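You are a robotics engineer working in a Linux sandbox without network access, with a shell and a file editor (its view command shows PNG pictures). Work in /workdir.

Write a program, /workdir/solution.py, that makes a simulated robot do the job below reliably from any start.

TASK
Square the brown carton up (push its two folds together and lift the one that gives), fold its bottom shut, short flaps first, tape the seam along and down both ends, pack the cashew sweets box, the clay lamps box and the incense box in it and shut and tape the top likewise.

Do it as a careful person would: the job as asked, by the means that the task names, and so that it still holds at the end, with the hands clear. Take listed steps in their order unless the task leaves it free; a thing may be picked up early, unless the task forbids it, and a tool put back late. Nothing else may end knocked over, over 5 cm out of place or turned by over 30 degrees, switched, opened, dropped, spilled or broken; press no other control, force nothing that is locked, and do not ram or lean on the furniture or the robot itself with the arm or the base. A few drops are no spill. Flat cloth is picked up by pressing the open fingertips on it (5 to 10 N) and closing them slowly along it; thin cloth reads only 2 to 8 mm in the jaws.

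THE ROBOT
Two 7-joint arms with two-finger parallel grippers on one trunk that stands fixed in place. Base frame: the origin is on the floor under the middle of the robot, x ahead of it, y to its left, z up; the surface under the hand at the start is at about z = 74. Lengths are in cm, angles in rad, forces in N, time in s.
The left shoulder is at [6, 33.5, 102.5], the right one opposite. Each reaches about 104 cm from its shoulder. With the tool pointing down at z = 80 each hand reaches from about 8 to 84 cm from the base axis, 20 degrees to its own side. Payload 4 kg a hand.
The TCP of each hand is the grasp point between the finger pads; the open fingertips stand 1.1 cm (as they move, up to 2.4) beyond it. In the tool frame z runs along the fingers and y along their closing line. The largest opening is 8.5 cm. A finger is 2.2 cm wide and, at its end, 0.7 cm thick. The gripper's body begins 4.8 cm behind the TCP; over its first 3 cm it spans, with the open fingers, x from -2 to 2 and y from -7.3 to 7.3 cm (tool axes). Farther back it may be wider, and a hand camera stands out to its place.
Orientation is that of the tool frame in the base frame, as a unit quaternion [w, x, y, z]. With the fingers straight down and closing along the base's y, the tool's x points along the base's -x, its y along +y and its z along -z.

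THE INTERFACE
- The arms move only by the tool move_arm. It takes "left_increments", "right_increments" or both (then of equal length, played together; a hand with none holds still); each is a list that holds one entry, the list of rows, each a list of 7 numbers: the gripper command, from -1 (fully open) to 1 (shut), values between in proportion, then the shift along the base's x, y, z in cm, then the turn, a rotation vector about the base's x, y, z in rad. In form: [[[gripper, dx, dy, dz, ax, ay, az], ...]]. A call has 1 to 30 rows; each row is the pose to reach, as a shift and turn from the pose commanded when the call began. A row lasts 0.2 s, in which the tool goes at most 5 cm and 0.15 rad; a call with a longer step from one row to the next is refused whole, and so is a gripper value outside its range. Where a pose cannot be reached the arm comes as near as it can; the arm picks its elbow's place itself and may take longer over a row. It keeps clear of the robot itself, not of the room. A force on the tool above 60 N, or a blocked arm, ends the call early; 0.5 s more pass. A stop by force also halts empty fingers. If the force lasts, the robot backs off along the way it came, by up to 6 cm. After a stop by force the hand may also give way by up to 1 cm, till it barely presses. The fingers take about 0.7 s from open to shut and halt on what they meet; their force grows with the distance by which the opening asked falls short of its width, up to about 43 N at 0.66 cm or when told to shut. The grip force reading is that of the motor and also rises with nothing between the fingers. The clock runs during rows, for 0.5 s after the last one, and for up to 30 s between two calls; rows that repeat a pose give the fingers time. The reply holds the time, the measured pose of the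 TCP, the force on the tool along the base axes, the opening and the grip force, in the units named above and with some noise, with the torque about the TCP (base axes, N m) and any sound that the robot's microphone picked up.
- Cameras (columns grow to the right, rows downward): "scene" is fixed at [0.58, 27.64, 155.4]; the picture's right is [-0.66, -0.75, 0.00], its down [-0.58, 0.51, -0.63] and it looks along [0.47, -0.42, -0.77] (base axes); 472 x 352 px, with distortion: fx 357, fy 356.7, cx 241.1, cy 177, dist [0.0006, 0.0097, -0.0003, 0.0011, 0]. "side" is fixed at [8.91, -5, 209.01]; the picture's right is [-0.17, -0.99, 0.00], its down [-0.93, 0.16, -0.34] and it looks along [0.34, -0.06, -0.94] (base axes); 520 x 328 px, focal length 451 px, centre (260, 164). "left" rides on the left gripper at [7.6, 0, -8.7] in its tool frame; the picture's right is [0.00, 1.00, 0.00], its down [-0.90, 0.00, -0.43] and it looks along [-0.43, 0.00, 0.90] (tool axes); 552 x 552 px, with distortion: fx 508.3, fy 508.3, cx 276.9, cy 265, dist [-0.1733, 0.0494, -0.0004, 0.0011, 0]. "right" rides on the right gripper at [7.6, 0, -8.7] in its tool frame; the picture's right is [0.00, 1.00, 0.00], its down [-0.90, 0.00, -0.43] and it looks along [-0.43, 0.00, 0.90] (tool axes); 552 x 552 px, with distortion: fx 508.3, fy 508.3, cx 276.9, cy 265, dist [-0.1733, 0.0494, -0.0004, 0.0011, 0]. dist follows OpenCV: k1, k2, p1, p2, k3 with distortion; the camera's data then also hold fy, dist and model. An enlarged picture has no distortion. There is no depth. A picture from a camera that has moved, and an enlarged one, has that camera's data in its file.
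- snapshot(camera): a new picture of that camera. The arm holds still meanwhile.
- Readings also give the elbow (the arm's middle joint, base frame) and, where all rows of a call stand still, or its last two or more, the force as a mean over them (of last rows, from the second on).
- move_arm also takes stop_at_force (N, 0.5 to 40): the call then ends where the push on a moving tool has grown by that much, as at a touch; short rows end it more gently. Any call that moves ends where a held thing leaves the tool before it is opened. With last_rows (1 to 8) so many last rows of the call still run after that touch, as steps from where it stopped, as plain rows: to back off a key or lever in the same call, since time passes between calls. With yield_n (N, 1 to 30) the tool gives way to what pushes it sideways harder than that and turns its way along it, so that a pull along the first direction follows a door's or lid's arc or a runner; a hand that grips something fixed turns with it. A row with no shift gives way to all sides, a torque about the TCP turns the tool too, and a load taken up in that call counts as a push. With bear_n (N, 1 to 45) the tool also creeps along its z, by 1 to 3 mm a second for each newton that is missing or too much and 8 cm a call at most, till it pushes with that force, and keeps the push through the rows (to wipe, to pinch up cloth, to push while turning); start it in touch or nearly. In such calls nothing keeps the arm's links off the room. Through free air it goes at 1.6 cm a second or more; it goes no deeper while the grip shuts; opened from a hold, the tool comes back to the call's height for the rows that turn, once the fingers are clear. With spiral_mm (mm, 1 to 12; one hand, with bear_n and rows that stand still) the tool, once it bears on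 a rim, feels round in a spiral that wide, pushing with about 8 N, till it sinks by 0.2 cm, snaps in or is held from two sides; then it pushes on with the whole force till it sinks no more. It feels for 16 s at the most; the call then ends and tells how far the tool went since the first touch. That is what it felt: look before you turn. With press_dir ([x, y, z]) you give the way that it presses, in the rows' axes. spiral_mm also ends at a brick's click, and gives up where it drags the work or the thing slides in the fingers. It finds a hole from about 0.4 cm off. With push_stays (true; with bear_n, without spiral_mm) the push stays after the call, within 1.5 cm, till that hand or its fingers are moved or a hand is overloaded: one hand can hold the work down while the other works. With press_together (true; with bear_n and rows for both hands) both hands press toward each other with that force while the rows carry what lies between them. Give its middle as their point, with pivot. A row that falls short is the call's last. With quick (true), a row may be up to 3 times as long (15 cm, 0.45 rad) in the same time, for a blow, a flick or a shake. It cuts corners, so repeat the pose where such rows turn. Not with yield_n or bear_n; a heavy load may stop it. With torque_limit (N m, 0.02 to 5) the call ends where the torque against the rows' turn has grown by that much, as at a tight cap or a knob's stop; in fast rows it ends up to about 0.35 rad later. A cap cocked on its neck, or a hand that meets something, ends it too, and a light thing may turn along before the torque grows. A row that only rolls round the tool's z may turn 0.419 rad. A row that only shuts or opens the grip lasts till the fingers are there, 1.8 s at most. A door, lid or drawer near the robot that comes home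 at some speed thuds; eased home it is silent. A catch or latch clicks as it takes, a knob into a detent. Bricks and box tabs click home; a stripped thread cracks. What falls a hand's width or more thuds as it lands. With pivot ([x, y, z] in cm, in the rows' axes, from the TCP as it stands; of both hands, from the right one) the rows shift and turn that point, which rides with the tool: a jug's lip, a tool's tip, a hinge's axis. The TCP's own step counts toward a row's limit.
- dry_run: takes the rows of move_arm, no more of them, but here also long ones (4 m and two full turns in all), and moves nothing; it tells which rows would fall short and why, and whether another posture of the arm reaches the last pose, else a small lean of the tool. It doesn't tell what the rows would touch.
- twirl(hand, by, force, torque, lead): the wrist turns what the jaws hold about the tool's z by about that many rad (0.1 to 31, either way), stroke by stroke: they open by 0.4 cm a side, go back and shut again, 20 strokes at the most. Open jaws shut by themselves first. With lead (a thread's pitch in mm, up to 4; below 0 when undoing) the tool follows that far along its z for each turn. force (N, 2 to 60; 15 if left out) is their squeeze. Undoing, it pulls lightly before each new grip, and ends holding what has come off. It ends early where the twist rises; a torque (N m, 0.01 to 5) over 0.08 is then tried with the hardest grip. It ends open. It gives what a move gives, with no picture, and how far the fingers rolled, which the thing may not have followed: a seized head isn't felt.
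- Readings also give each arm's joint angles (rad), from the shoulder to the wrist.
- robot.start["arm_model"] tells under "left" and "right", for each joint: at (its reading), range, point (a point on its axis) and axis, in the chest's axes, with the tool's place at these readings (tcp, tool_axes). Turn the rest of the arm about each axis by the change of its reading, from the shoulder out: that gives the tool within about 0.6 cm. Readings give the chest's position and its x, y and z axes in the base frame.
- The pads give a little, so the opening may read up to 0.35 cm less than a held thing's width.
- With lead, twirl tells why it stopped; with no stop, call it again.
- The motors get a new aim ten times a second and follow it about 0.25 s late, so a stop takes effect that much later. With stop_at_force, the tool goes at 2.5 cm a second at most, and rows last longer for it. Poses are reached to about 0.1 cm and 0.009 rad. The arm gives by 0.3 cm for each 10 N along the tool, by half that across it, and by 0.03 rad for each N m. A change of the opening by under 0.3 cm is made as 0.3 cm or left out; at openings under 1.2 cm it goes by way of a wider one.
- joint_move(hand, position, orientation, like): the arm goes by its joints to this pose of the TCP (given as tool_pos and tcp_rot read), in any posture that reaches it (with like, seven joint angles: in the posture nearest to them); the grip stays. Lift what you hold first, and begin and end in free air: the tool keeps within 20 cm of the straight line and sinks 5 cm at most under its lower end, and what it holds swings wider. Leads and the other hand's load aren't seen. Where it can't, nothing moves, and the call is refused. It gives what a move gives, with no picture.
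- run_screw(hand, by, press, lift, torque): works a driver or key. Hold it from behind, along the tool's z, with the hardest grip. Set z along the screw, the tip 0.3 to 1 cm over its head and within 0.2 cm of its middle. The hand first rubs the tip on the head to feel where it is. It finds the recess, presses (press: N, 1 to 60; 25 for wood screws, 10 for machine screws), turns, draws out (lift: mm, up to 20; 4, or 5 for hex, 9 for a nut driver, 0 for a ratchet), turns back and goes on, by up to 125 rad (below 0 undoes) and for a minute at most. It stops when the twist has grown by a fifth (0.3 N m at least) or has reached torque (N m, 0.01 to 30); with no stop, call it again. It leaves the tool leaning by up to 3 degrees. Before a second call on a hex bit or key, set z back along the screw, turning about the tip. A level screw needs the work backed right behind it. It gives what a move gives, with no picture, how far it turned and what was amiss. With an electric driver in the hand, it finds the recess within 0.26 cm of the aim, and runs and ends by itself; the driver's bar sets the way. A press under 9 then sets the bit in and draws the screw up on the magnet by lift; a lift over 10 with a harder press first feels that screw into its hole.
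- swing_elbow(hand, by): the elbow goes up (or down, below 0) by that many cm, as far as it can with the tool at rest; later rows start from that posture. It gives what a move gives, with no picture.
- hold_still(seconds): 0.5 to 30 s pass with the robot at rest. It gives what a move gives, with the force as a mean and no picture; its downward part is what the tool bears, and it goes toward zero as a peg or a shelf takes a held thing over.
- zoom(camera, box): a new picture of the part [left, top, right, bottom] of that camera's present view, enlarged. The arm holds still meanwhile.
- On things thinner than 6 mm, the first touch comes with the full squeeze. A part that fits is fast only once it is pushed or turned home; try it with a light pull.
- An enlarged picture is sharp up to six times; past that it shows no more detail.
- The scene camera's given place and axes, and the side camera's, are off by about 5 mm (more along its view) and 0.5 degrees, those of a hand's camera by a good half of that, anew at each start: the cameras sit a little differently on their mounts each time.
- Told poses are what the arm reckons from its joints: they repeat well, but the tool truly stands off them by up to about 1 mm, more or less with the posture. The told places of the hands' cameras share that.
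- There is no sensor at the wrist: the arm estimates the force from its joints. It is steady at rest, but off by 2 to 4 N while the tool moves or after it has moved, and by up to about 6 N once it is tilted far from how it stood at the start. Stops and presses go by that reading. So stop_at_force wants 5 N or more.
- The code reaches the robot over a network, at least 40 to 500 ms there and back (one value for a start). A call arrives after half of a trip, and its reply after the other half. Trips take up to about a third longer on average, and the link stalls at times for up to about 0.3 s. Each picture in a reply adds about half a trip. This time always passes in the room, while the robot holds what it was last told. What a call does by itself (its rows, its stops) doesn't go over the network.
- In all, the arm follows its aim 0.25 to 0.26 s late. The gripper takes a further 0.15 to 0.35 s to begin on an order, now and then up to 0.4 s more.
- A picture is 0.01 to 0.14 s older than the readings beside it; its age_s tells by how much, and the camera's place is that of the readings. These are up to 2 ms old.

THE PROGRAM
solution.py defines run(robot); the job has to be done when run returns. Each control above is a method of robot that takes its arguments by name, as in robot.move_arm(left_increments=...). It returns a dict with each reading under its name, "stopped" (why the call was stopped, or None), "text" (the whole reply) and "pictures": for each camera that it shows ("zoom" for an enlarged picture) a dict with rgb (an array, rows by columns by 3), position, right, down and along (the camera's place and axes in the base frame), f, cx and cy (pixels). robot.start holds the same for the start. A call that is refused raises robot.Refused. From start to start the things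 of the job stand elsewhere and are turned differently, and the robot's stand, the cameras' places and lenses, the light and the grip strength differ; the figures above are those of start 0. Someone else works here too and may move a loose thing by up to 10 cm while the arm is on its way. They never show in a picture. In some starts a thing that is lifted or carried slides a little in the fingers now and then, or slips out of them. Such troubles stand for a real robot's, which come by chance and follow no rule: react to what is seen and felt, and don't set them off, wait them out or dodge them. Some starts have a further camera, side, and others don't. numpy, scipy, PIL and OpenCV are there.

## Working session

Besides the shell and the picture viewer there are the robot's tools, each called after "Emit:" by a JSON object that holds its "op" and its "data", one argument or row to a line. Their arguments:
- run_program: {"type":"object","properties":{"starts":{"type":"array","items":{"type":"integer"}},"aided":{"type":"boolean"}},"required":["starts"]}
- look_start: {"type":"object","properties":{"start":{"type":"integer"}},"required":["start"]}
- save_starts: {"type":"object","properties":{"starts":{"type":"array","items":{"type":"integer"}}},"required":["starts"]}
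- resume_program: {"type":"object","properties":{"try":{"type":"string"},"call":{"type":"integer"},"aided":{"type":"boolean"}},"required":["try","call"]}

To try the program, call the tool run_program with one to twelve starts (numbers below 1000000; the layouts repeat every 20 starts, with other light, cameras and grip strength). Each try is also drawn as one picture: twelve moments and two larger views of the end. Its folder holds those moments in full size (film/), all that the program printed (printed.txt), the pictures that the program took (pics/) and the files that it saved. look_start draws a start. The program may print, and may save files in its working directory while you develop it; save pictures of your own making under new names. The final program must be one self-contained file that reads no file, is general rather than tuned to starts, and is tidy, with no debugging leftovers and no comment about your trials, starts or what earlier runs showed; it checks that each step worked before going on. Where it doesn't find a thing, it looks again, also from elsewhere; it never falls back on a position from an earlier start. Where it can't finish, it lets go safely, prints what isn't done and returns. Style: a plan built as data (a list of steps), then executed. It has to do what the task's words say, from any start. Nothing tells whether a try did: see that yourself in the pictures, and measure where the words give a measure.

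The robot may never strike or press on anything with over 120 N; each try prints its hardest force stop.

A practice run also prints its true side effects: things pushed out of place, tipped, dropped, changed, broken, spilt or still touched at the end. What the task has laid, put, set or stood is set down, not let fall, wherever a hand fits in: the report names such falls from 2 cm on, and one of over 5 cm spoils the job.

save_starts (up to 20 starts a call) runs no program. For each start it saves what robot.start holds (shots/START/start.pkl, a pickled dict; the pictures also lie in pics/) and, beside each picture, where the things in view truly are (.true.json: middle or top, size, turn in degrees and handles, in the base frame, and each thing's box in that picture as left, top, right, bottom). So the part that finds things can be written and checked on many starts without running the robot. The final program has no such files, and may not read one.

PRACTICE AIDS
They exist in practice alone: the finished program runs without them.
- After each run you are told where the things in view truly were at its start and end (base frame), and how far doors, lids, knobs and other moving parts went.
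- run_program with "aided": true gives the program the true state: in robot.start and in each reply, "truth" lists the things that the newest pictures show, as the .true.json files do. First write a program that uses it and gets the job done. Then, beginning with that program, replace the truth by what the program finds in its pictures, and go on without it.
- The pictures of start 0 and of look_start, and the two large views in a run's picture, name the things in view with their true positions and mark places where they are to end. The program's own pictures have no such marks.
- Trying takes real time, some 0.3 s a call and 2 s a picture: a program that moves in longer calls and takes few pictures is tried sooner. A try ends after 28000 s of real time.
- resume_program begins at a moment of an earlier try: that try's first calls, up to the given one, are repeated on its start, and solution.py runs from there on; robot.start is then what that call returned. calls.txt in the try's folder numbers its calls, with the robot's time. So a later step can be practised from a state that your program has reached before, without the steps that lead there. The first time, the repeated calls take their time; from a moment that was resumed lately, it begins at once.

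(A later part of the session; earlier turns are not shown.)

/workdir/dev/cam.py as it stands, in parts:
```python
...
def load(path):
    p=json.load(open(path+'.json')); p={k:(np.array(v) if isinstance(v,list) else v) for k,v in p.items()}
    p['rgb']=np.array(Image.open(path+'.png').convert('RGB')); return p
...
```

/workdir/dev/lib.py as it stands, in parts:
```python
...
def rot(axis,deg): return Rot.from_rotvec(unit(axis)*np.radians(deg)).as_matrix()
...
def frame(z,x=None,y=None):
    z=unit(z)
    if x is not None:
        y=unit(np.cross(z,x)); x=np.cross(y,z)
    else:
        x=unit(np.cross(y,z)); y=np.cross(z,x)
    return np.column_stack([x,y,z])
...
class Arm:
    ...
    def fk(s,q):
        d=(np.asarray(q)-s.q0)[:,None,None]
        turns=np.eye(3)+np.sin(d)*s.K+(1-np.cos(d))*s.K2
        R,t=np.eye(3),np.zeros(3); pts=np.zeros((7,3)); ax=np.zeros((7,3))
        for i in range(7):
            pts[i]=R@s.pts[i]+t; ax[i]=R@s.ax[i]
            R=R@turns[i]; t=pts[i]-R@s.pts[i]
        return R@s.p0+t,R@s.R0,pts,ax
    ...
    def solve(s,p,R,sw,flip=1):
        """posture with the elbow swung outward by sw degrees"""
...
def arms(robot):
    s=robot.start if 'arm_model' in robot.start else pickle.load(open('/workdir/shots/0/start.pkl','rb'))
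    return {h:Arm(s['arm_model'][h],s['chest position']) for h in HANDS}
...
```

View /workdir/v/a.png

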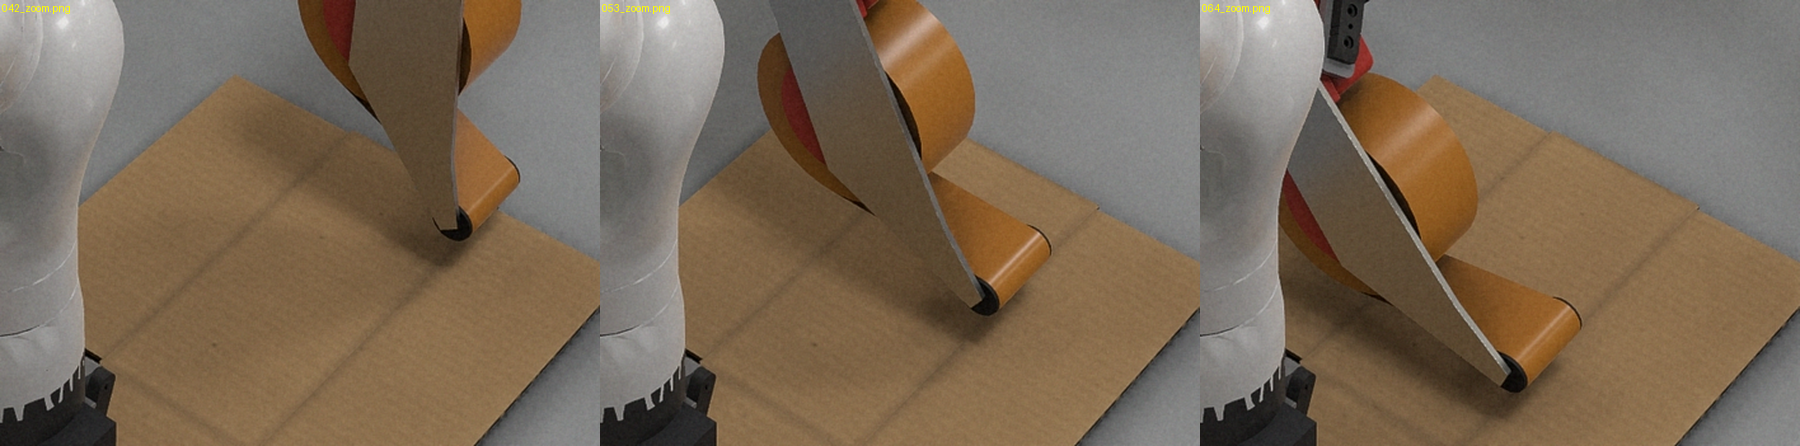

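```bash
cd /workdir && ls && ls dev runs && cat dev/lib.py
```

```text
__pycache__
dev
pics
runs
shots
solution.py
start0
v
dev:
cam.py
e1.py
e2.py
e3.py
e4.py
lib.py
mk.sh
mont.py

runs:
002_start0
003_start0
004_start13
005_start13
006_start13
007_start13
008_start13
009_start13
010_start13
011_start13
012_start13
013_start13
014_start13
import json, pickle, time
import numpy as np
import cv2
from scipy.spatial.transform import Rotation as Rot
np.set_printoptions(precision=2, suppress=True, linewidth=200)
HANDS=('left','right')
X,Y,Z=np.eye(3)
def unit(v):
    v=np.asarray(v,float); return v/np.linalg.norm(v)
def rot(axis,deg): return Rot.from_rotvec(unit(axis)*np.radians(deg)).as_matrix()
def rvec(R): return Rot.from_matrix(R).as_rotvec()
def frame(z,x=None,y=None):
    z=unit(z)
    if x is not None:
        y=unit(np.cross(z,x)); x=np.cross(y,z)
    else:
        x=unit(np.cross(y,z)); y=np.cross(z,x)
    return np.column_stack([x,y,z])
def qmat(q): return Rot.from_quat([q[1],q[2],q[3],q[0]]).as_matrix()
def matq(R):
    q=Rot.from_matrix(R).as_quat(); return [float(q[3]),float(q[0]),float(q[1]),float(q[2])]
def gcmd(w): return float(np.clip(1-2*w/8.5,-1,1))
def tipout(w):
    return 2.4-(5.715-np.sqrt(5.715**2-(w/2-0.6)**2))
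class Bot:
    def __init__(s,robot):
        s.robot=robot; s.r=robot.start
        s.truth={}
        if 'left_tool_pos' not in s.r: s.r=robot.hold_still(seconds=0.5)
        s.note(s.r)
        s.cmd={h:s.pose(h) for h in HANDS}
        s.w={h:(0 if s.r[h+'_grip_force']>15 else s.r[h+'_width']) for h in HANDS}
    def note(s,r):
        for t in r.get('truth',[]): s.truth[t['name'].replace('brown carton ','')]=t
        s.seen=[t['name'].replace('brown carton ','') for t in r.get('truth',[])]
    def pose(s,h): return np.array(s.r[h+'_tool_pos']),qmat(s.r[h+'_tcp_rot'])
    def force(s,h): return np.array(s.r[h+'_contact_force'])
    def extra(s):
        std=('stops so far','hardest press','clock','left_','right_','chest','left joints allow','right joints allow')
        return [l for l in s.r['text'].split('\n') if not l.startswith(std)]
    def rows(s,paths,**kw):
        """paths: hand -> list of (p,R,w)"""
        n=len(next(iter(paths.values())))
        for i in range(0,n,30):
            args={}
            for h,P in paths.items():
                p0,R0=s.cmd[h]
                args[h+'_increments']=[[[gcmd(w),*map(float,p-p0),*map(float,rvec(R@R0.T))] for p,R,w in P[i:i+30]]]
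            s.r=s.robot.move_arm(**args,**kw); s.note(s.r)
            for h,P in paths.items():
                p,R,w=P[i:i+30][-1]; s.cmd[h]=(np.array(p,float),R); s.w[h]=w
            e=s.extra()
            if e: print('   !',s.r['clock'],e)
            if s.r['stopped'] or any('short' in l for l in e) or 'bear_n' in kw or 'yield_n' in kw:
                for h in (HANDS if s.r['stopped'] else paths): s.cmd[h]=s.pose(h)
                if s.r['stopped']: return False
        return True
    def path(s,ways,v=3.0,a=0.12,**kw):
        """ways: hand -> list of waypoints (p,R,w); None keeps."""
        out={h:[] for h in ways}
        cur={h:(*s.cmd[h],s.w[h]) for h in ways}
        for k in range(len(next(iter(ways.values())))):
            nxt={h:tuple(c if g is None else g for g,c in zip((list(ways[h][k])+[None]*3)[:3],cur[h])) for h in ways}
            n=1
            for h in ways:
                n=max(n,int(np.ceil(np.linalg.norm(np.array(nxt[h][0])-cur[h][0])/v-1e-6)),int(np.ceil(np.linalg.norm(rvec(nxt[h][1]@cur[h][1].T))/a-1e-6)))
            for h in ways:
                rv=rvec(nxt[h][1]@cur[h][1].T)
                for i in range(1,n+1):
                    t=i/n
                    out[h].append((np.array(cur[h][0])*(1-t)+np.array(nxt[h][0])*t,Rot.from_rotvec(rv*t).as_matrix()@cur[h][1],nxt[h][2]))
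            cur=nxt
        return s.rows(out,**kw)
    def go(s,h,p=None,R=None,w=None,**kw): return s.path({h:[(p,R,w)]},**kw)
    def jm(s,h,p,R,like=None):
        kw={} if like is None else {'like':[float(x) for x in like]}
        s.r=s.robot.joint_move(hand=h,position=[float(x) for x in p],orientation=matq(R),**kw); s.note(s.r)
        s.cmd[h]=s.pose(h)
        e=s.extra()
        if e: print('   !',s.r['clock'],e)
    def wait(s,t=0.5):
        s.r=s.robot.hold_still(seconds=t); s.note(s.r)
    def snap(s,c):
        r=s.robot.snapshot(camera=c); s.note(r); return r['pictures'][c]
    def zoom(s,c,box):
        r=s.robot.zoom(camera=c,box=[int(x) for x in box]); s.note(r); return r['pictures']['zoom']
    def log(s,tag=''):
        T=s.truth
        ab=lambda n:''.join(w[0] for w in n.split())
        ang=' '.join(f"{ab(n)}={T[n]['now']:g}" for n in sorted(s.seen) if 'now' in T[n])
        c=T.get('brown carton') if 'brown carton' in s.seen else None
        print(tag,f"t={s.r['clock']}",'L',s.pose('left')[0].round(1),s.force('left'),'R',s.pose('right')[0].round(1),s.force('right'),'|',ang,'|',(c['centre'],c['yaw'],c['tilt']) if c else '')
def project(p,P):
    d=np.asarray(P,float)-p['position']
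    z=d@p['along']; x=d@p['right']/z; y=d@p['down']/z
    if 'dist' in p:
        k1,k2,p1,p2,k3=p['dist']; r2=x*x+y*y; g=1+k1*r2+k2*r2**2+k3*r2**3
        x,y=x*g+2*p1*x*y+p2*(r2+2*x*x),y*g+p1*(r2+2*y*y)+2*p2*x*y
    return np.stack([p['cx']+p['f']*x,p['cy']+p.get('fy',p['f'])*y],-1)
def zoom_at(b,cam,pic,P,half):
    uv=project(pic,P); H,W=pic['rgb'].shape[:2]; hx=half; hy=half*H/W
    x=np.clip(uv[0],hx,W-hx); y=np.clip(uv[1],hy,H-hy)
    return b.zoom(cam,[x-hx,y-hy,x+hx,y+hy])
class Arm:
    def __init__(s,model,chest):
        s.q0=np.array(model['at']); s.range=np.array(model['range'])
        s.pts=np.array(model['point'])+chest; s.ax=np.array([unit(a) for a in model['axis']])
        s.p0=np.array(model['tcp'])+chest; s.R0=Rot.from_matrix(np.array(model['tool_axes']).T).as_matrix()
        s.K=np.array([np.cross(np.eye(3),a) for a in s.ax]); s.K2=s.K@s.K
    def fk(s,q):
        d=(np.asarray(q)-s.q0)[:,None,None]
        turns=np.eye(3)+np.sin(d)*s.K+(1-np.cos(d))*s.K2
        R,t=np.eye(3),np.zeros(3); pts=np.zeros((7,3)); ax=np.zeros((7,3))
        for i in range(7):
            pts[i]=R@s.pts[i]+t; ax[i]=R@s.ax[i]
            R=R@turns[i]; t=pts[i]-R@s.pts[i]
        return R@s.p0+t,R@s.R0,pts,ax
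    def swivel(s,pts):
        a=unit(pts[5]-pts[1]); up=unit(Z-a*a[2]); e=pts[3]-pts[1]
        return np.degrees(np.arctan2(e@np.cross(up,a),e@up))*np.sign(s.pts[0][1])
    def track(s,q,p,R,n=6):
        q=np.array(q,float)
        for _ in range(n):
            p1,R1,pts,ax=s.fk(q)
            e=np.r_[(p-p1)/30,rvec(R@R1.T)]
            if np.abs(e).max()<1e-4: break
            J=np.vstack([np.cross(ax,p1-pts).T/30,ax.T])
            q+=J.T@np.linalg.solve(J@J.T+1e-4*np.eye(6),e)
        return q
    def solve(s,p,R,sw,flip=1):
        """posture with the elbow swung outward by sw degrees"""
        S=s.pts[1]; l1=np.linalg.norm(s.pts[3]-S); l2=np.linalg.norm(s.pts[5]-s.pts[3]); l3=np.linalg.norm(s.p0-s.pts[5])
        side=np.sign(S[1])
        W=p-l3*R[:,2]; d=np.linalg.norm(W-S)
        if d>l1+l2-0.3 or d<abs(l1-l2)+1: return None
        a=(W-S)/d; up=unit(Z-a*a[2]); c=(l1*l1+d*d-l2*l2)/(2*d)
        E=S+c*a+np.sqrt(l1*l1-c*c)*(np.cos(np.radians(sw))*up+np.sin(np.radians(sw))*side*np.cross(up,a))
        m=np.array([1,side,1]); u,f,z=(E-S)*m/l1,(W-E)*m/l2,R[:,2]*m; x=R[:,0]*m
        ang=lambda a,b,n: np.arctan2(np.cross(a,b)@n,a@b)
        a2=unit(np.cross(Z,u)); a4=unit(np.cross(u,f)); a6=unit(np.cross(f,z))*flip
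        q=np.array([-np.arctan2(u[1],u[0]),np.arccos(u[2]),ang(a2,a4,u),np.arccos(u@f),ang(a4,a6,f),flip*np.arccos(np.clip(f@z,-1,1)),ang(a6,np.cross(z,x),z)+np.pi/2+s.j7])
        q[6]=(q[6]+np.pi)%(2*np.pi)-np.pi
        return q
    j7=np.pi/2
    def margin(s,q): return np.minimum(q-s.range[:,0],s.range[:,1]-q)
def arms(robot):
    s=robot.start if 'arm_model' in robot.start else pickle.load(open('/workdir/shots/0/start.pkl','rb'))
    return {h:Arm(s['arm_model'][h],s['chest position']) for h in HANDS}
DOWN=frame(-Z,x=X)
def ready(b,A):
    for h,y in (('left',22),('right',-30)):
        p=np.array([42,y,108.]); b.jm(h,p,DOWN,like=A[h].solve(p,DOWN,10))
ROLLER=np.array([14.15,-5.05,0])
def gun_grip(a,x=-5.0):
    a=np.radians(a)
    return np.array([x,-1.7,0.3]),frame([np.sin(a),0,-np.cos(a)],x=[np.cos(a),0,np.sin(a)])
```

```bash
cd /workdir && cat dev/mk.sh dev/mont.py dev/cam.py && ls -t dev | head -5 && cat dev/$(ls -t dev | grep '^e' | head -1)
```

```text
#!/bin/bash
cd /workdir; cat dev/lib.py "$@" > solution.py; python3 -m py_compile solution.py
import sys,glob,os
from PIL import Image,ImageDraw
# usage: mont.py run [size] [cols] [pattern...]
run=sys.argv[1]
run=sorted(glob.glob('/workdir/runs/*'))[-1] if run=='last' else glob.glob(f'/workdir/runs/{run}*')[0]
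S=int(sys.argv[2]) if len(sys.argv)>2 else 480
C=int(sys.argv[3]) if len(sys.argv)>3 else 3
fs=[f for f in sorted(glob.glob(run+'/pics/*.png')) if '/000_' not in f]
if len(sys.argv)>4: fs=[f for p in sys.argv[4:] for f in sorted(glob.glob(run+'/'+p))]
ims=[Image.open(f) for f in fs]
H=max(int(i.height*S/i.width) for i in ims)
m=Image.new('RGB',(S*min(C,len(ims)),H*((len(ims)+C-1)//C)))
for k,(f,i) in enumerate(zip(fs,ims)):
    j=i.convert('RGB').resize((S,int(i.height*S/i.width)),Image.LANCZOS); ImageDraw.Draw(j).text((2,2),os.path.basename(f),fill=(255,255,0))
    m.paste(j,((k%C)*S,(k//C)*H))
m.save('/workdir/v/a.png'); print(run,len(ims),m.size)
import json,numpy as np,cv2
from PIL import Image
def load(path):
    p=json.load(open(path+'.json')); p={k:(np.array(v) if isinstance(v,list) else v) for k,v in p.items()}
    p['rgb']=np.array(Image.open(path+'.png').convert('RGB')); return p
def project(p,P):
    d=np.asarray(P,float)-p['position']
    z=d@p['along']; x=d@p['right']/z; y=d@p['down']/z
    if 'dist' in p:
        k1,k2,p1,p2,k3=p['dist']; r2=x*x+y*y; g=1+k1*r2+k2*r2**2+k3*r2**3
        x,y=x*g+2*p1*x*y+p2*(r2+2*x*x),y*g+p1*(r2+2*y*y)+2*p2*x*y
    return np.stack([p['cx']+p['f']*x,p['cy']+p.get('fy',p['f'])*y],-1)
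def rect(p,o,ex,ey,xr,yr,s,grid=True):
    xs=np.arange(xr[0],xr[1],1/s); ys=np.arange(yr[1],yr[0],-1/s)
    P=np.asarray(o)+xs[None,:,None]*np.asarray(ex)+ys[:,None,None]*np.asarray(ey)
    uv=project(p,P).astype(np.float32)-0.5
    im=cv2.remap(p['rgb'],uv[...,0],uv[...,1],cv2.INTER_CUBIC)
    if grid:
        ov=im.copy()
        for x in range(int(np.ceil(xr[0])),int(xr[1])+1):
            u=int((x-xr[0])*s); cv2.line(ov,(u,0),(u,im.shape[0]),(0,255,255) if x%5==0 else (255,255,255),1)
            if x%2==0: cv2.putText(im,str(x),(u+1,12),0,0.4,(255,255,0),1)
        for y in range(int(np.ceil(yr[0])),int(yr[1])+1):
            v=int((yr[1]-y)*s); cv2.line(ov,(0,v),(im.shape[1],v),(0,255,255) if y%5==0 else (255,255,255),1)
            if y%2==0: cv2.putText(im,str(y),(1,v-1),0,0.4,(255,255,0),1)
        im=cv2.addWeighted(im,0.8,ov,0.2,0)
    return im
e4.py
lib.py
e3.py
e2.py
cam.py
def run(robot):
    b=Bot(robot); A=arms(robot); b.w={'left':4,'right':0}
    sc=pickle.load(open('/workdir/shots/13/start.pkl','rb'))['pictures']['scene']
    def short(tag):
        g=b.truth.get('red tape gun',{})
        print(tag,b.pose('right')[0],b.force('right'),np.array(b.r['right_moment']),b.r['right_width'],g.get('centre'),g.get('yaw'),g.get('tilt'),g.get('handles'))
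    gp,gR=gun_grip(45)
    def gun(pr,tilt=0):
        Rg=rot(Y,-tilt)@np.column_stack([-Z,X,-Y])
        return (np.array(pr)+Rg@(gp-ROLLER),Rg@gR)
    b.go('right',b.cmd['right'][0]+3*Z)
    for y,t in ((-31,0),(-24,-25),(-17,-37)):
        b.path({'right':[gun([51,y,79],t)]})
        b.path({'right':[gun([51,y,75],t)]},v=0.3,stop_at_force=6); short(f'touch {t}')
        p0=b.cmd['right'][0]
        b.go('right',p0-0.5*Z); b.wait(1); short('press')
        for k in range(1,3):
            b.go('right',p0-0.5*Z-5*k*X,v=0.6); short('drag')
        b.go('right',b.cmd['right'][0]+3*Z,v=0.6); short('up')
        zoom_at(b,'scene',sc,[48,-23.5,80],60)
```

View /workdir/start0/pics/000_scene.png

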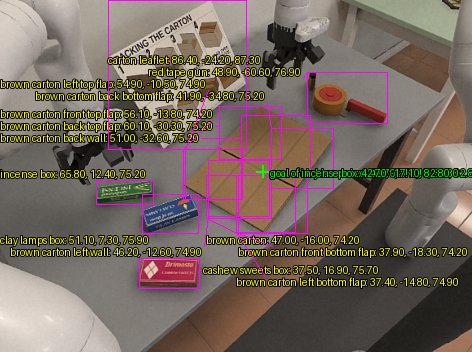

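```bash
cd /workdir && ls v runs/014_start13 runs/014_start13/pics && cat runs/014_start13/printed.txt && cat runs/014_start13/calls.txt | tail -30 && cat shots/13/pics/000_scene.true.json
```

```text
runs/014_start13:
calls.txt
film
film.png
pics
printed.txt
solution.py

runs/014_start13/pics:
042_zoom.json
042_zoom.png
053_zoom.json
053_zoom.png
064_zoom.json
064_zoom.png

v:
a.png
all_scene0.png
all_scene1.png
all_side0.png
all_side1.png
   ! 64.0 ["stopped in row 9 (right hand): the force on the tool changed by as much as was asked; the commanded pose now lies on the row's line, as far along as the tool got"]
touch 0 [ 54.22 -31.33  95.89] [-0.1  1.7 -3. ] [-0.16  0.1   0.04] 2.21 [56.0, -31.4, 90.7] -90.0 89 [[54.2, -31.3, 100.0]]
press [ 54.29 -31.32  95.73] [0.  1.4 3.7] [-0.2   0.28  0.03] 2.21 [56.0, -31.4, 90.5] -93.0 89 [[54.3, -31.2, 99.9]]
drag [ 49.34 -31.38  95.73] [2.2 2.6 2.6] [0.06 0.32 0.12] 2.21 [51.1, -31.4, 90.5] -82.0 90 [[49.3, -31.3, 99.9]]
drag [ 44.32 -31.35  95.73] [2.5 2.5 3.7] [-0.15  0.33  0.19] 2.21 [46.1, -31.4, 90.5] -84.0 89 [[44.3, -31.3, 99.9]]
up [ 44.23 -31.29  98.39] [-1.9  1.7 -4.2] [-0.13 -0.01 -0.13] 2.21 [46.0, -31.3, 93.2] -79.0 89 [[44.2, -31.2, 102.5]]
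   ! 81.2 ["stopped in row 11 (right hand): the force on the tool changed by as much as was asked; the commanded pose now lies on the row's line, as far along as the tool got"]
touch -25 [ 62.18 -24.31  92.59] [ 1.9  3.4 -4.8] [-0.18  0.26  0.42] 2.21 [61.5, -24.3, 87.2] -180.0 90 [[64.0, -24.3, 96.4]]
press [ 62.12 -24.32  92.42] [1.9 3.9 2.1] [-0.21  0.9   0.34] 2.21 [61.4, -24.3, 87.0] -180.0 90 [[64.0, -24.3, 96.2]]
drag [ 57.14 -24.29  92.41] [3.5 0.1 1.2] [0.36 1.07 0.29] 2.21 [56.4, -24.3, 87.0] -179.0 89 [[59.0, -24.3, 96.1]]
drag [ 52.17 -24.35  92.37] [3.7 1.4 3.1] [0.19 1.01 0.34] 2.21 [51.4, -24.4, 87.0] -180.0 89 [[54.0, -24.3, 96.1]]
up [ 52.18 -24.26  95.14] [ 2.9  1.3 -7.3] [0.21 0.36 0.29] 2.21 [51.5, -24.3, 89.7] -179.0 89 [[53.9, -24.2, 98.9]]
   ! 98.9 ["stopped in row 11 (right hand): the force on the tool changed by as much as was asked; the commanded pose now lies on the row's line, as far along as the tool got"]
touch -37 [ 65.15 -17.39  89.98] [ 2.7  1.2 -3.8] [0.13 0.51 0.3 ] 2.21 [63.4, -17.4, 84.8] -179.0 89 [[67.6, -17.3, 93.3]]
press [ 64.96 -17.29  89.63] [4.  0.5 3.3] [0.05 1.08 0.4 ] 2.21 [63.1, -17.3, 84.5] -179.0 90 [[67.5, -17.3, 92.9]]
drag [ 60.05 -17.36  89.56] [4.2 1.7 2.5] [0.14 1.2  0.41] 2.21 [58.2, -17.4, 84.5] -179.0 89 [[62.6, -17.3, 92.8]]
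drag [ 55.18 -17.34  89.59] [2.8 0.  1.9] [0.39 1.19 0.13] 2.21 [53.3, -17.4, 84.5] -179.0 89 [[57.8, -17.3, 92.9]]
up [ 55.15 -17.35  92.46] [ 2.4  1.8 -6.3] [0.08 0.21 0.27] 2.21 [53.4, -17.4, 87.3] -179.0 89 [[57.6, -17.3, 95.8]]
17 49.8 s move_arm
18 51.8 s move_arm
19 53.9 s move_arm
20 56.0 s move_arm
21 58.0 s move_arm
22 59.3 s move_arm
23 61.1 s move_arm
24 64.0 s move_arm
25 65.1 s move_arm
26 67.2 s hold_still
27 70.0 s move_arm
28 72.9 s move_arm
29 74.9 s move_arm
30 75.4 s zoom
31 78.0 s move_arm
32 81.2 s move_arm
33 82.3 s move_arm
34 84.4 s hold_still
35 87.2 s move_arm
36 90.0 s move_arm
37 92.1 s move_arm
38 92.5 s zoom
39 95.6 s move_arm
40 98.9 s move_arm
41 100.1 s move_arm
42 102.1 s hold_still
43 105.0 s move_arm
44 107.8 s move_arm
45 109.8 s move_arm
46 110.2 s zoom
{"time_s": 0.0, "things": [{"name": "brown carton", "centre": [46.5, -6.5, 74.2], "size": [24.0, 10.1, 0.4], "yaw": -90.0, "tilt": 0, "foot_top_z": [74.0, 74.3], "box": [199, 185, 274, 231]}, {"name": "cashew sweets box", "centre": [35.6, 21.0, 75.7], "size": [13.0, 5.6, 3.4], "yaw": 167.0, "tilt": 0, "foot_top_z": [74.0, 77.4], "box": [176, 258, 233, 319]}, {"name": "brown carton inside", "top": [42.0, -6.5, 82.8], "size": [22.8, 15.8], "yaw": -90.0}, {"name": "clay lamps box", "centre": [47.0, 25.9, 75.9], "size": [13.5, 5.2, 3.8], "yaw": 86.0, "tilt": 0, "foot_top_z": [74.0, 77.8], "box": [116, 244, 183, 293]}, {"name": "incense box", "centre": [65.8, 23.6, 75.2], "size": [15.0, 4.2, 2.4], "yaw": -157.0, "tilt": 0, "foot_top_z": [74.0, 76.4], "box": [73, 207, 138, 240]}, {"name": "brown carton back wall", "centre": [46.5, -23.5, 75.2], "moves": "turns", "axis": [-1.0, 0.0, 0.0], "pivot": [46.5, -35.5, 75.0], "now": 178.0, "shut_open": [90.0, 0.0], "box": [242, 120, 322, 186]}, {"name":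 "brown carton left wall", "centre": [46.5, -3.0, 74.9], "moves": "turns", "axis": [-1.0, 0.0, 0.0], "pivot": [46.5, -11.5, 75.0], "now": 2.0, "shut_open": [90.0, 0.0], "box": [200, 167, 271, 229]}, {"name": "brown carton back bottom flap", "centre": [37.1, -23.5, 75.2], "handles": [[33.7, -27.4, 75.2]], "moves": "turns", "axis": [0.0, -1.0, 0.0], "pivot": [41.4, -23.5, 75.2], "now": 0.0, "shut_open": [90.0, 0.0], "box": [274, 135, 347, 201]}, {"name": "brown carton front bottom flap", "centre": [37.1, -6.5, 74.2], "handles": [[33.6, -2.6, 74.2]], "moves": "turns", "axis": [0.0, 1.0, 0.0], "pivot": [41.4, -6.5, 74.2], "now": 0.0, "shut_open": [90.0, 0.0], "box": [231, 186, 314, 249]}, {"name": "brown carton left bottom flap", "centre": [37.5, -3.0, 74.9], "handles": [[34.0, -5.7, 75.0]], "moves": "turns", "axis": [0.0, -1.0, 0.03], "pivot": [41.8, -3.0, 74.9], "now": 0.0, "shut_open": [90.0, 0.0], "box": [230, 185, 298, 248]}, {"name": "brown carton back top flap", "centre": [55.9, -23.5, 75.2], "handles": [[59.4, -23.5, 75.2]], "moves": "turns", "axis": [0.0, 1.0, 0.0], "pivot": [51.6, -23.5, 75.2], "now": 0.0, "shut_open": [90.0, 0.0], "box": [219, 109, 292, 166]}, {"name": "brown carton front top flap", "centre": [55.9, -6.5, 74.2], "handles": [[59.4, -6.5, 74.2]], "moves": "turns", "axis": [0.0, -1.0, 0.0], "pivot": [51.6, -6.5, 74.2], "now": 0.0, "shut_open": [90.0, 0.0], "box": [176, 153, 242, 208]}, {"name": "brown carton left top flap", "centre": [55.5, -3.0, 74.9], "handles": [[59.0, -3.0, 74.9]], "moves": "turns", "axis": [0.0, 1.0, -0.03], "pivot": [51.2, -3.0, 74.9], "now": 0.0, "shut_open": [90.0, 0.0], "box": [177, 153, 242, 208]}]}
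```

```bash
cd /workdir && ls runs/002_start0/pics runs/003_start0/pics runs/013_start13/pics | grep -v json && python3 dev/mont.py 002 500 3
```

```text
runs/002_start0/pics:
000_left.png
000_right.png
000_scene.png
000_side.png
001_zoom.png
002_zoom.png
003_zoom.png
005_right.png
006_zoom.png
007_zoom.png

runs/003_start0/pics:
000_left.png
000_right.png
000_scene.png
000_side.png
002_right.png
004_right.png
005_zoom.png
012_right.png
014_right.png
016_right.png

runs/013_start13/pics:
000_left.png
000_right.png
000_scene.png
000_side.png
005_scene.png
010_right.png
015_right.png
030_zoom.png
/workdir/runs/002_start0 6 (1500, 1000)
```

View /workdir/v/a.png

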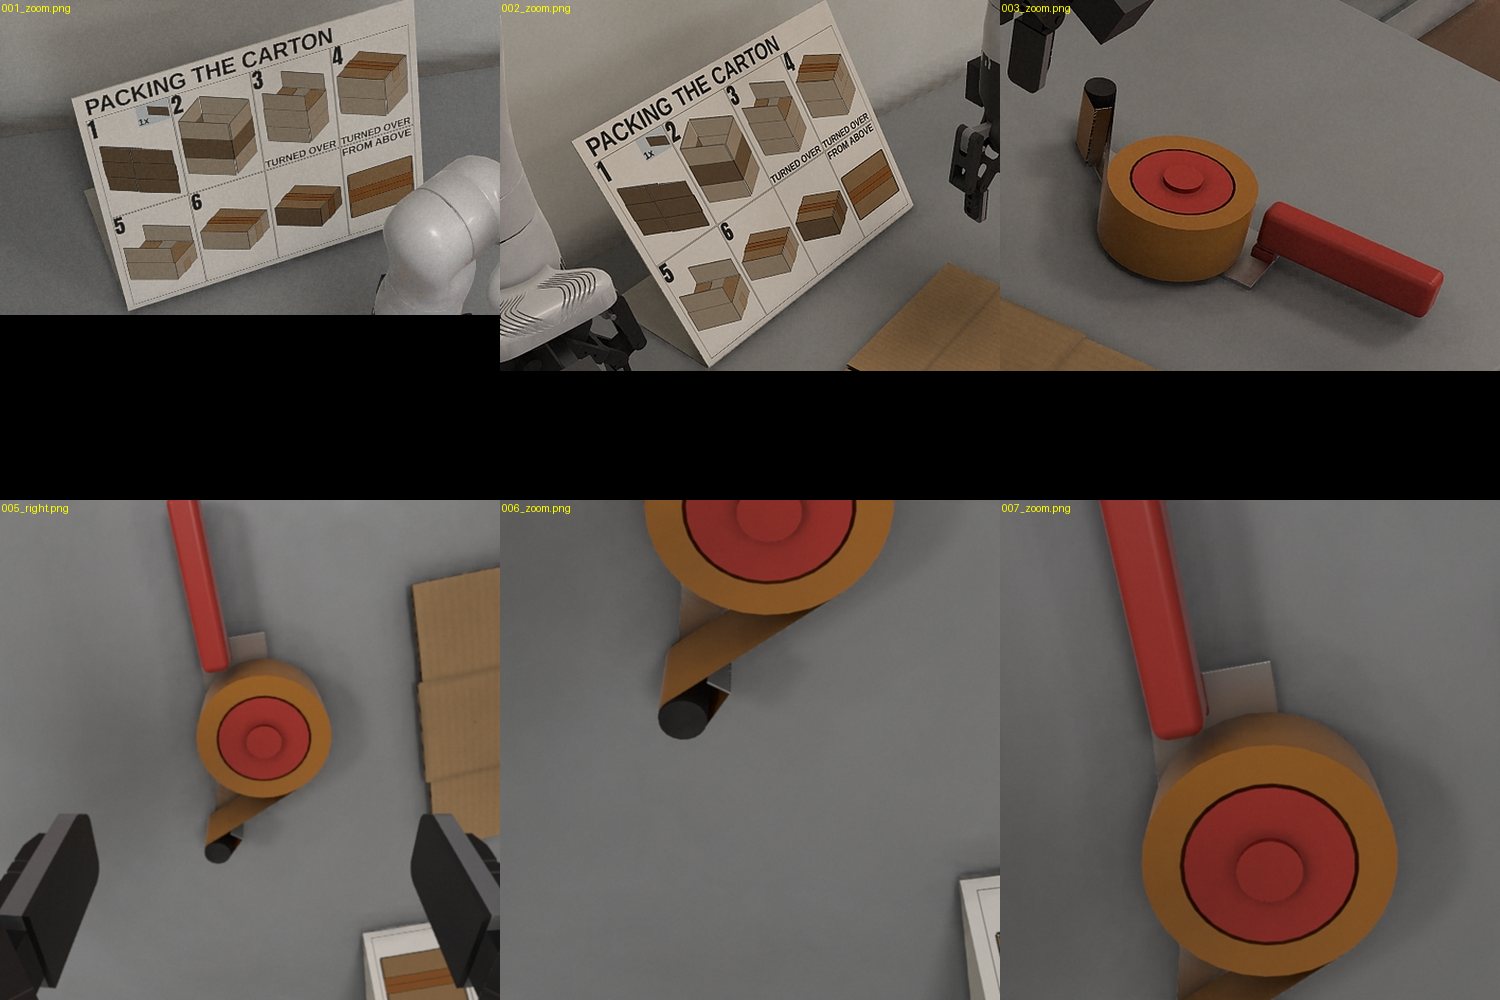

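```bash
cd /workdir && cat > dev/lay.py <<'E'
import json,glob,numpy as np
def things(s):
    T={}
    for f in glob.glob(f'/workdir/shots/{s}/pics/*.true.json'):
        for t in json.load(open(f))['things']: T[t['name']]=t
    return T
if __name__=='__main__':
  for s in range(20):
    T=things(s)
    f=lambda n:(f"({T[n]['centre'][0]:.0f},{T[n]['centre'][1]:.0f},{T[n]['yaw']:.0f})" if n in T else '-').ljust(15)
    g=T['red tape gun']['centre']
    print(str(s).ljust(2),f"edge {g[0]-21:.0f} left {g[1]+105:.0f}",'gun',f('red tape gun'),'leaf',f('carton leaflet'),'C',f('brown carton'),f('cashew sweets box'),f('clay lamps box'),f('incense box'),[n for n in T if not n.startswith('brown') and n not in('red tape gun','carton leaflet','cashew sweets box','clay lamps box','incense box')])
E
python3 dev/lay.py; tail -5 runs/012_start13/calls.txt; tail -4 runs/012_start13/printed.txt; cat dev/e2.py dev/e3.py
```

```text
0  edge 28 left 44 gun (49,-61,10)     leaf (86,-24,-80)    C (47,-16,-76)    (38,17,-133)    (51,7,71)       (66,12,57)      []
1  edge 23 left 49 gun (44,-56,10)     leaf (76,-23,-78)    C (40,-16,-65)    (32,15,-78)     (43,12,-61)     (57,13,-124)    []
2  edge 33 left 49 gun (54,-56,10)     leaf -               C (46,-15,-92)    (42,15,-55)     (58,9,-94)      (74,2,-87)      []
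3  edge 23 left 49 gun (44,-56,10)     leaf (77,-28,-79)    C (45,-13,-116)   (31,21,53)      (42,16,-79)     (61,7,-154)     []
4  edge 33 left 49 gun (54,-56,10)     leaf (87,-31,-91)    C (46,-16,-7)     (40,24,-108)    (52,14,64)      (71,15,-1)      []
35 58.4 s move_arm
36 59.6 s move_arm
37 70.6 s hold_still
38 81.5 s hold_still
39 82.1 s snapshot
   ! 59.6 ['hardest press of base, trunk or arm so far: 66 N', 'stops so far: 3, the hardest at 67 N']
up [ 46.47 -19.29  97.49] [ 2.7 -0.4 -2.1] 88.2 0 [46.5, -4.8, 74.2]
wait [ 46.47 -19.31  97.46] [ 2.6 -0.5 -1.9] 88.2 0 [46.5, -4.8, 74.2]
wait [ 46.47 -19.31  97.46] [ 2.5 -0.5 -2. ] 88.2 0 [46.5, -4.8, 74.2]
def run(robot):
    b=Bot(robot)
    def lw(): return b.truth['left wall']['now']
    def short(tag): print(tag,b.pose('left')[0],b.force('left'),b.pose('right')[0],b.force('right'),lw(),b.truth['brown carton']['tilt'])
    for lean,w,hl,hr in ((0,0,0.2,0.25),(30,8.5,0.42,0.95)):
        c=b.truth['brown carton']; C=np.array(c['centre']); C[2]=74; u=rot(Z,c['yaw'])@X; v=np.cross(Z,u)
        RL=frame(rot(v,-lean)@-Z,x=-v)
        RR=frame(rot(v,lean)@-Z,x=-v)
        e=np.array([0,4.25,1.1]) if w else np.array([0,-0.7,2.4])
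        tcl=lambda tip: tip-RL@e
        tcr=lambda tip: tip-RR@(e*[1,-1,1])
        tl=C-12.6*u+hl*Z
        tr=C+29.6*u+hr*Z
        b.path({'left':[(tcl(tl+4*Z),RL,w)],'right':[(tcr(tr+4*Z),RR,w)]})
        b.path({'left':[(tcl(tl),RL,w)],'right':[(tcr(tr),RR,w)]},v=1.0)
        short(f'--- {lean} {w} down')
        for k in range(12):
            b.path({'left':[(b.cmd['left'][0]+0.5*u,)],'right':[(b.cmd['right'][0]-0.5*u,)]},v=0.25); short(f'push {k}')
            if abs(b.force('right')[1])>12:
                b.path({'right':[(b.cmd['right'][0]+0.4*Z,)]},v=0.2); short(' lift')
            if b.r['stopped'] or abs(b.force('right')[1])>40 or lw()>5: break
        if lw()>5: break
        b.path({'left':[(tcl(tl),)],'right':[(tcr(tr),)]},v=1.0)
        b.path({'left':[(tcl(tl+4*Z),)],'right':[(tcr(tr+4*Z),)]})
    b.snap('scene')
def run(robot):
    b=Bot(robot); b.w={'left':0,'right':0}
    u=-Y
    def lw(): return 180-b.truth['back wall']['now']
    def short(tag): print(tag,b.pose('right')[0],b.force('right'),round(lw(),1),b.truth['brown carton']['tilt'],b.truth['brown carton']['centre'])
    b.go('left',b.cmd['left'][0]+14*Y+12*Z,v=1.5); b.go('left',b.cmd['left'][0]+5*Y+12*Z); short('left off')
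    def off(th):
        t=np.radians(th)
        return 17*np.cos(t)*u+17*np.sin(t)*Z
    r0=b.cmd['right'][0]
    last=101
    for th in (110,120,130,140,150,140,130,120,110,100,95,90):
        ts=np.linspace(last,th,4)[1:]
        b.path({'right':[(r0+off(t)-off(101)+(1.2 if th<last else 0.3)*Z,) for t in ts]}); last=th
        short(f'th {th}')
    b.go('right',b.cmd['right'][0]+3*Z); short('up')
    for k in range(2):
        b.wait(10); short('wait')
    b.snap('scene')Traceback (most recent call last):
  File "/workdir/dev/lay.py", line 11, in <module>
    g=T['red tape gun']['centre']
      ~^^^^^^^^^^^^^^^^
KeyError: 'red tape gun'
```

```bash
cd /workdir && sed -i "s/g=T\['red tape gun'\]\['centre'\]/g=T.get('red tape gun',{'centre':[np.nan]*3})['centre']/" dev/lay.py && python3 dev/lay.py | tail -15
```

```text
5  edge nan left nan gun -               leaf (70,-20,-107)   C (41,-17,-109)   (27,14,-60)     (37,5,-89)      (48,13,-105)    []
6  edge 23 left 44 gun (44,-61,10)     leaf (82,-25,-87)    C -               (35,16,87)      (44,10,-92)     (57,12,20)      []
7  edge 23 left 49 gun (44,-56,10)     leaf (79,-30,-97)    C (44,-15,-85)    (32,14,-102)    (44,15,-98)     (59,16,-18)     []
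8  edge nan left nan gun -               leaf -               C (58,-20,-78)    (45,2,-39)      (49,18,151)     (67,10,-179)    []
9  edge nan left nan gun -               leaf (87,-16,-98)    C (50,-20,-89)    (36,4,-113)     (48,20,72)      (61,14,125)     []
10 edge nan left nan gun -               leaf -               C (58,-22,-85)    (45,13,93)      (55,4,-104)     (71,8,45)       []
11 edge 23 left 39 gun (44,-66,10)     leaf -               C (42,-22,-90)    (34,9,-104)     (41,-5,7)       (50,12,137)     []
12 edge 28 left 59 gun (49,-46,10)     leaf (82,-15,-75)    C -               (50,36,152)     (45,22,115)     (65,21,-79)     []
13 edge nan left nan gun -               leaf -               C (46,-6,-90)     (36,21,167)     (47,26,86)      (66,24,-157)    []
14 edge 18 left 49 gun (39,-56,10)     leaf (79,-14,-83)    C (42,-11,-80)    (26,21,85)      (36,16,-106)    (59,17,3)       []
15 edge 28 left 54 gun (49,-51,10)     leaf (85,-23,-75)    C (52,-8,-84)     (39,22,168)     (53,11,-10)     (58,28,148)     []
16 edge 23 left 44 gun (44,-61,10)     leaf (81,-14,-91)    C (36,-20,-94)    (34,9,91)       (48,6,-120)     (63,14,100)     []
17 edge nan left nan gun -               leaf -               C (49,-5,-75)     (42,18,112)     (55,20,-116)    (68,21,-56)     []
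18 edge 33 left 54 gun (54,-51,10)     leaf (87,-18,-106)   C -               (45,31,84)      (55,16,56)      (78,13,-16)     []
19 edge 18 left 49 gun (39,-56,10)     leaf (71,-25,-95)    C (39,-16,-118)   (25,13,-33)     (37,18,-96)     (50,8,-42)      []
```

```bash
cd /workdir && cat > dev/k1.py <<'E'
exec(open('dev/lib.py').read())
class R_: start={}
A=arms(R_)
for cx,cy in ((36,-10),(46,-5),(56,-10),(56,-20)):
  for z in (83,92):
    for h,sg in (('left',1),('right',-1)):
        out=[]
        for roll in (-90,0,90):
            R=rot(Y,roll)@frame(-sg*Y,x=Z)
            q=A[h].solve(np.array([cx,cy+sg*13,z]),R,0)
            out.append(q)
        print(cx,cy,z,h,out[1],out[0][6].round(2),out[2][6].round(2),A[h].fk(out[1])[2][3])
E
python3 dev/k1.py
```

```text
36 -10 83 left [-0.01  1.33 -0.    2.16 -1.56  1.57 -2.79] -1.22 1.92 [ 46.86  34.1  112.51]
36 -10 83 right [-0.6   1.29 -0.    1.98 -0.98  1.5  -3.04] -1.47 1.67 [ 39.17 -56.09 114.22]
36 -10 92 left [-0.01  1.07  0.    2.29 -1.56  1.57 -2.92] -1.35 1.79 [ 42.9   34.05 122.67]
36 -10 92 right [-0.6   1.05 -0.    2.09 -0.98  1.57  3.14] -1.57 1.57 [ 35.91 -53.88 123.45]
46 -5 83 left [-0.13  1.28 -0.    1.86 -1.44  1.57  3.14] -1.57 1.57 [ 45.91  38.94 114.43]
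46 -5 83 right [-0.37  1.29 -0.    1.77 -1.2   1.6   3.06] -1.65 1.49 [ 43.49 -48.   114.32]
46 -5 92 left [-0.13  1.06  0.    1.97 -1.44  1.59  3.02] -1.69 1.45 [ 42.22  38.44 123.2 ]
46 -5 92 right [-0.37  1.07 -0.    1.87 -1.21  1.64  2.95] -1.76 1.38 [ 40.19 -46.73 122.8 ]
56 -10 83 left [-0.01  1.32 -0.    1.52 -1.56  1.57  2.84] -1.87 1.27 [ 46.73  33.88 113.02]
56 -10 83 right [-0.39  1.35  0.    1.35 -1.22  1.73  2.74] -1.98 1.17 [ 43.86 -49.01 111.53]
56 -10 92 left [-0.01  1.12  0.    1.63 -1.56  1.57  2.74] -1.97 1.17 [ 43.8   33.85 120.95]
56 -10 92 right [-0.39  1.16 -0.    1.46 -1.23  1.76  2.65] -2.06 1.08 [ 41.54 -48.07 119.23]
56 -20 83 left [ 0.19  1.32  0.    1.49 -1.75  1.51  2.82] -1.89 1.25 [ 46.18  25.85 112.75]
56 -20 83 right [-0.55  1.41 -0.    1.15 -1.1   1.86  2.63] -2.08 1.06 [ 41.24 -54.99 109.26]
56 -20 92 left [ 0.19  1.12  0.    1.59 -1.74  1.49  2.72] -1.99 1.15 [ 43.39  26.39 120.62]
56 -20 92 right [-0.55  1.22  0.    1.26 -1.12  1.89  2.56] -2.16 0.98 [ 39.54 -53.96 116.84]
```

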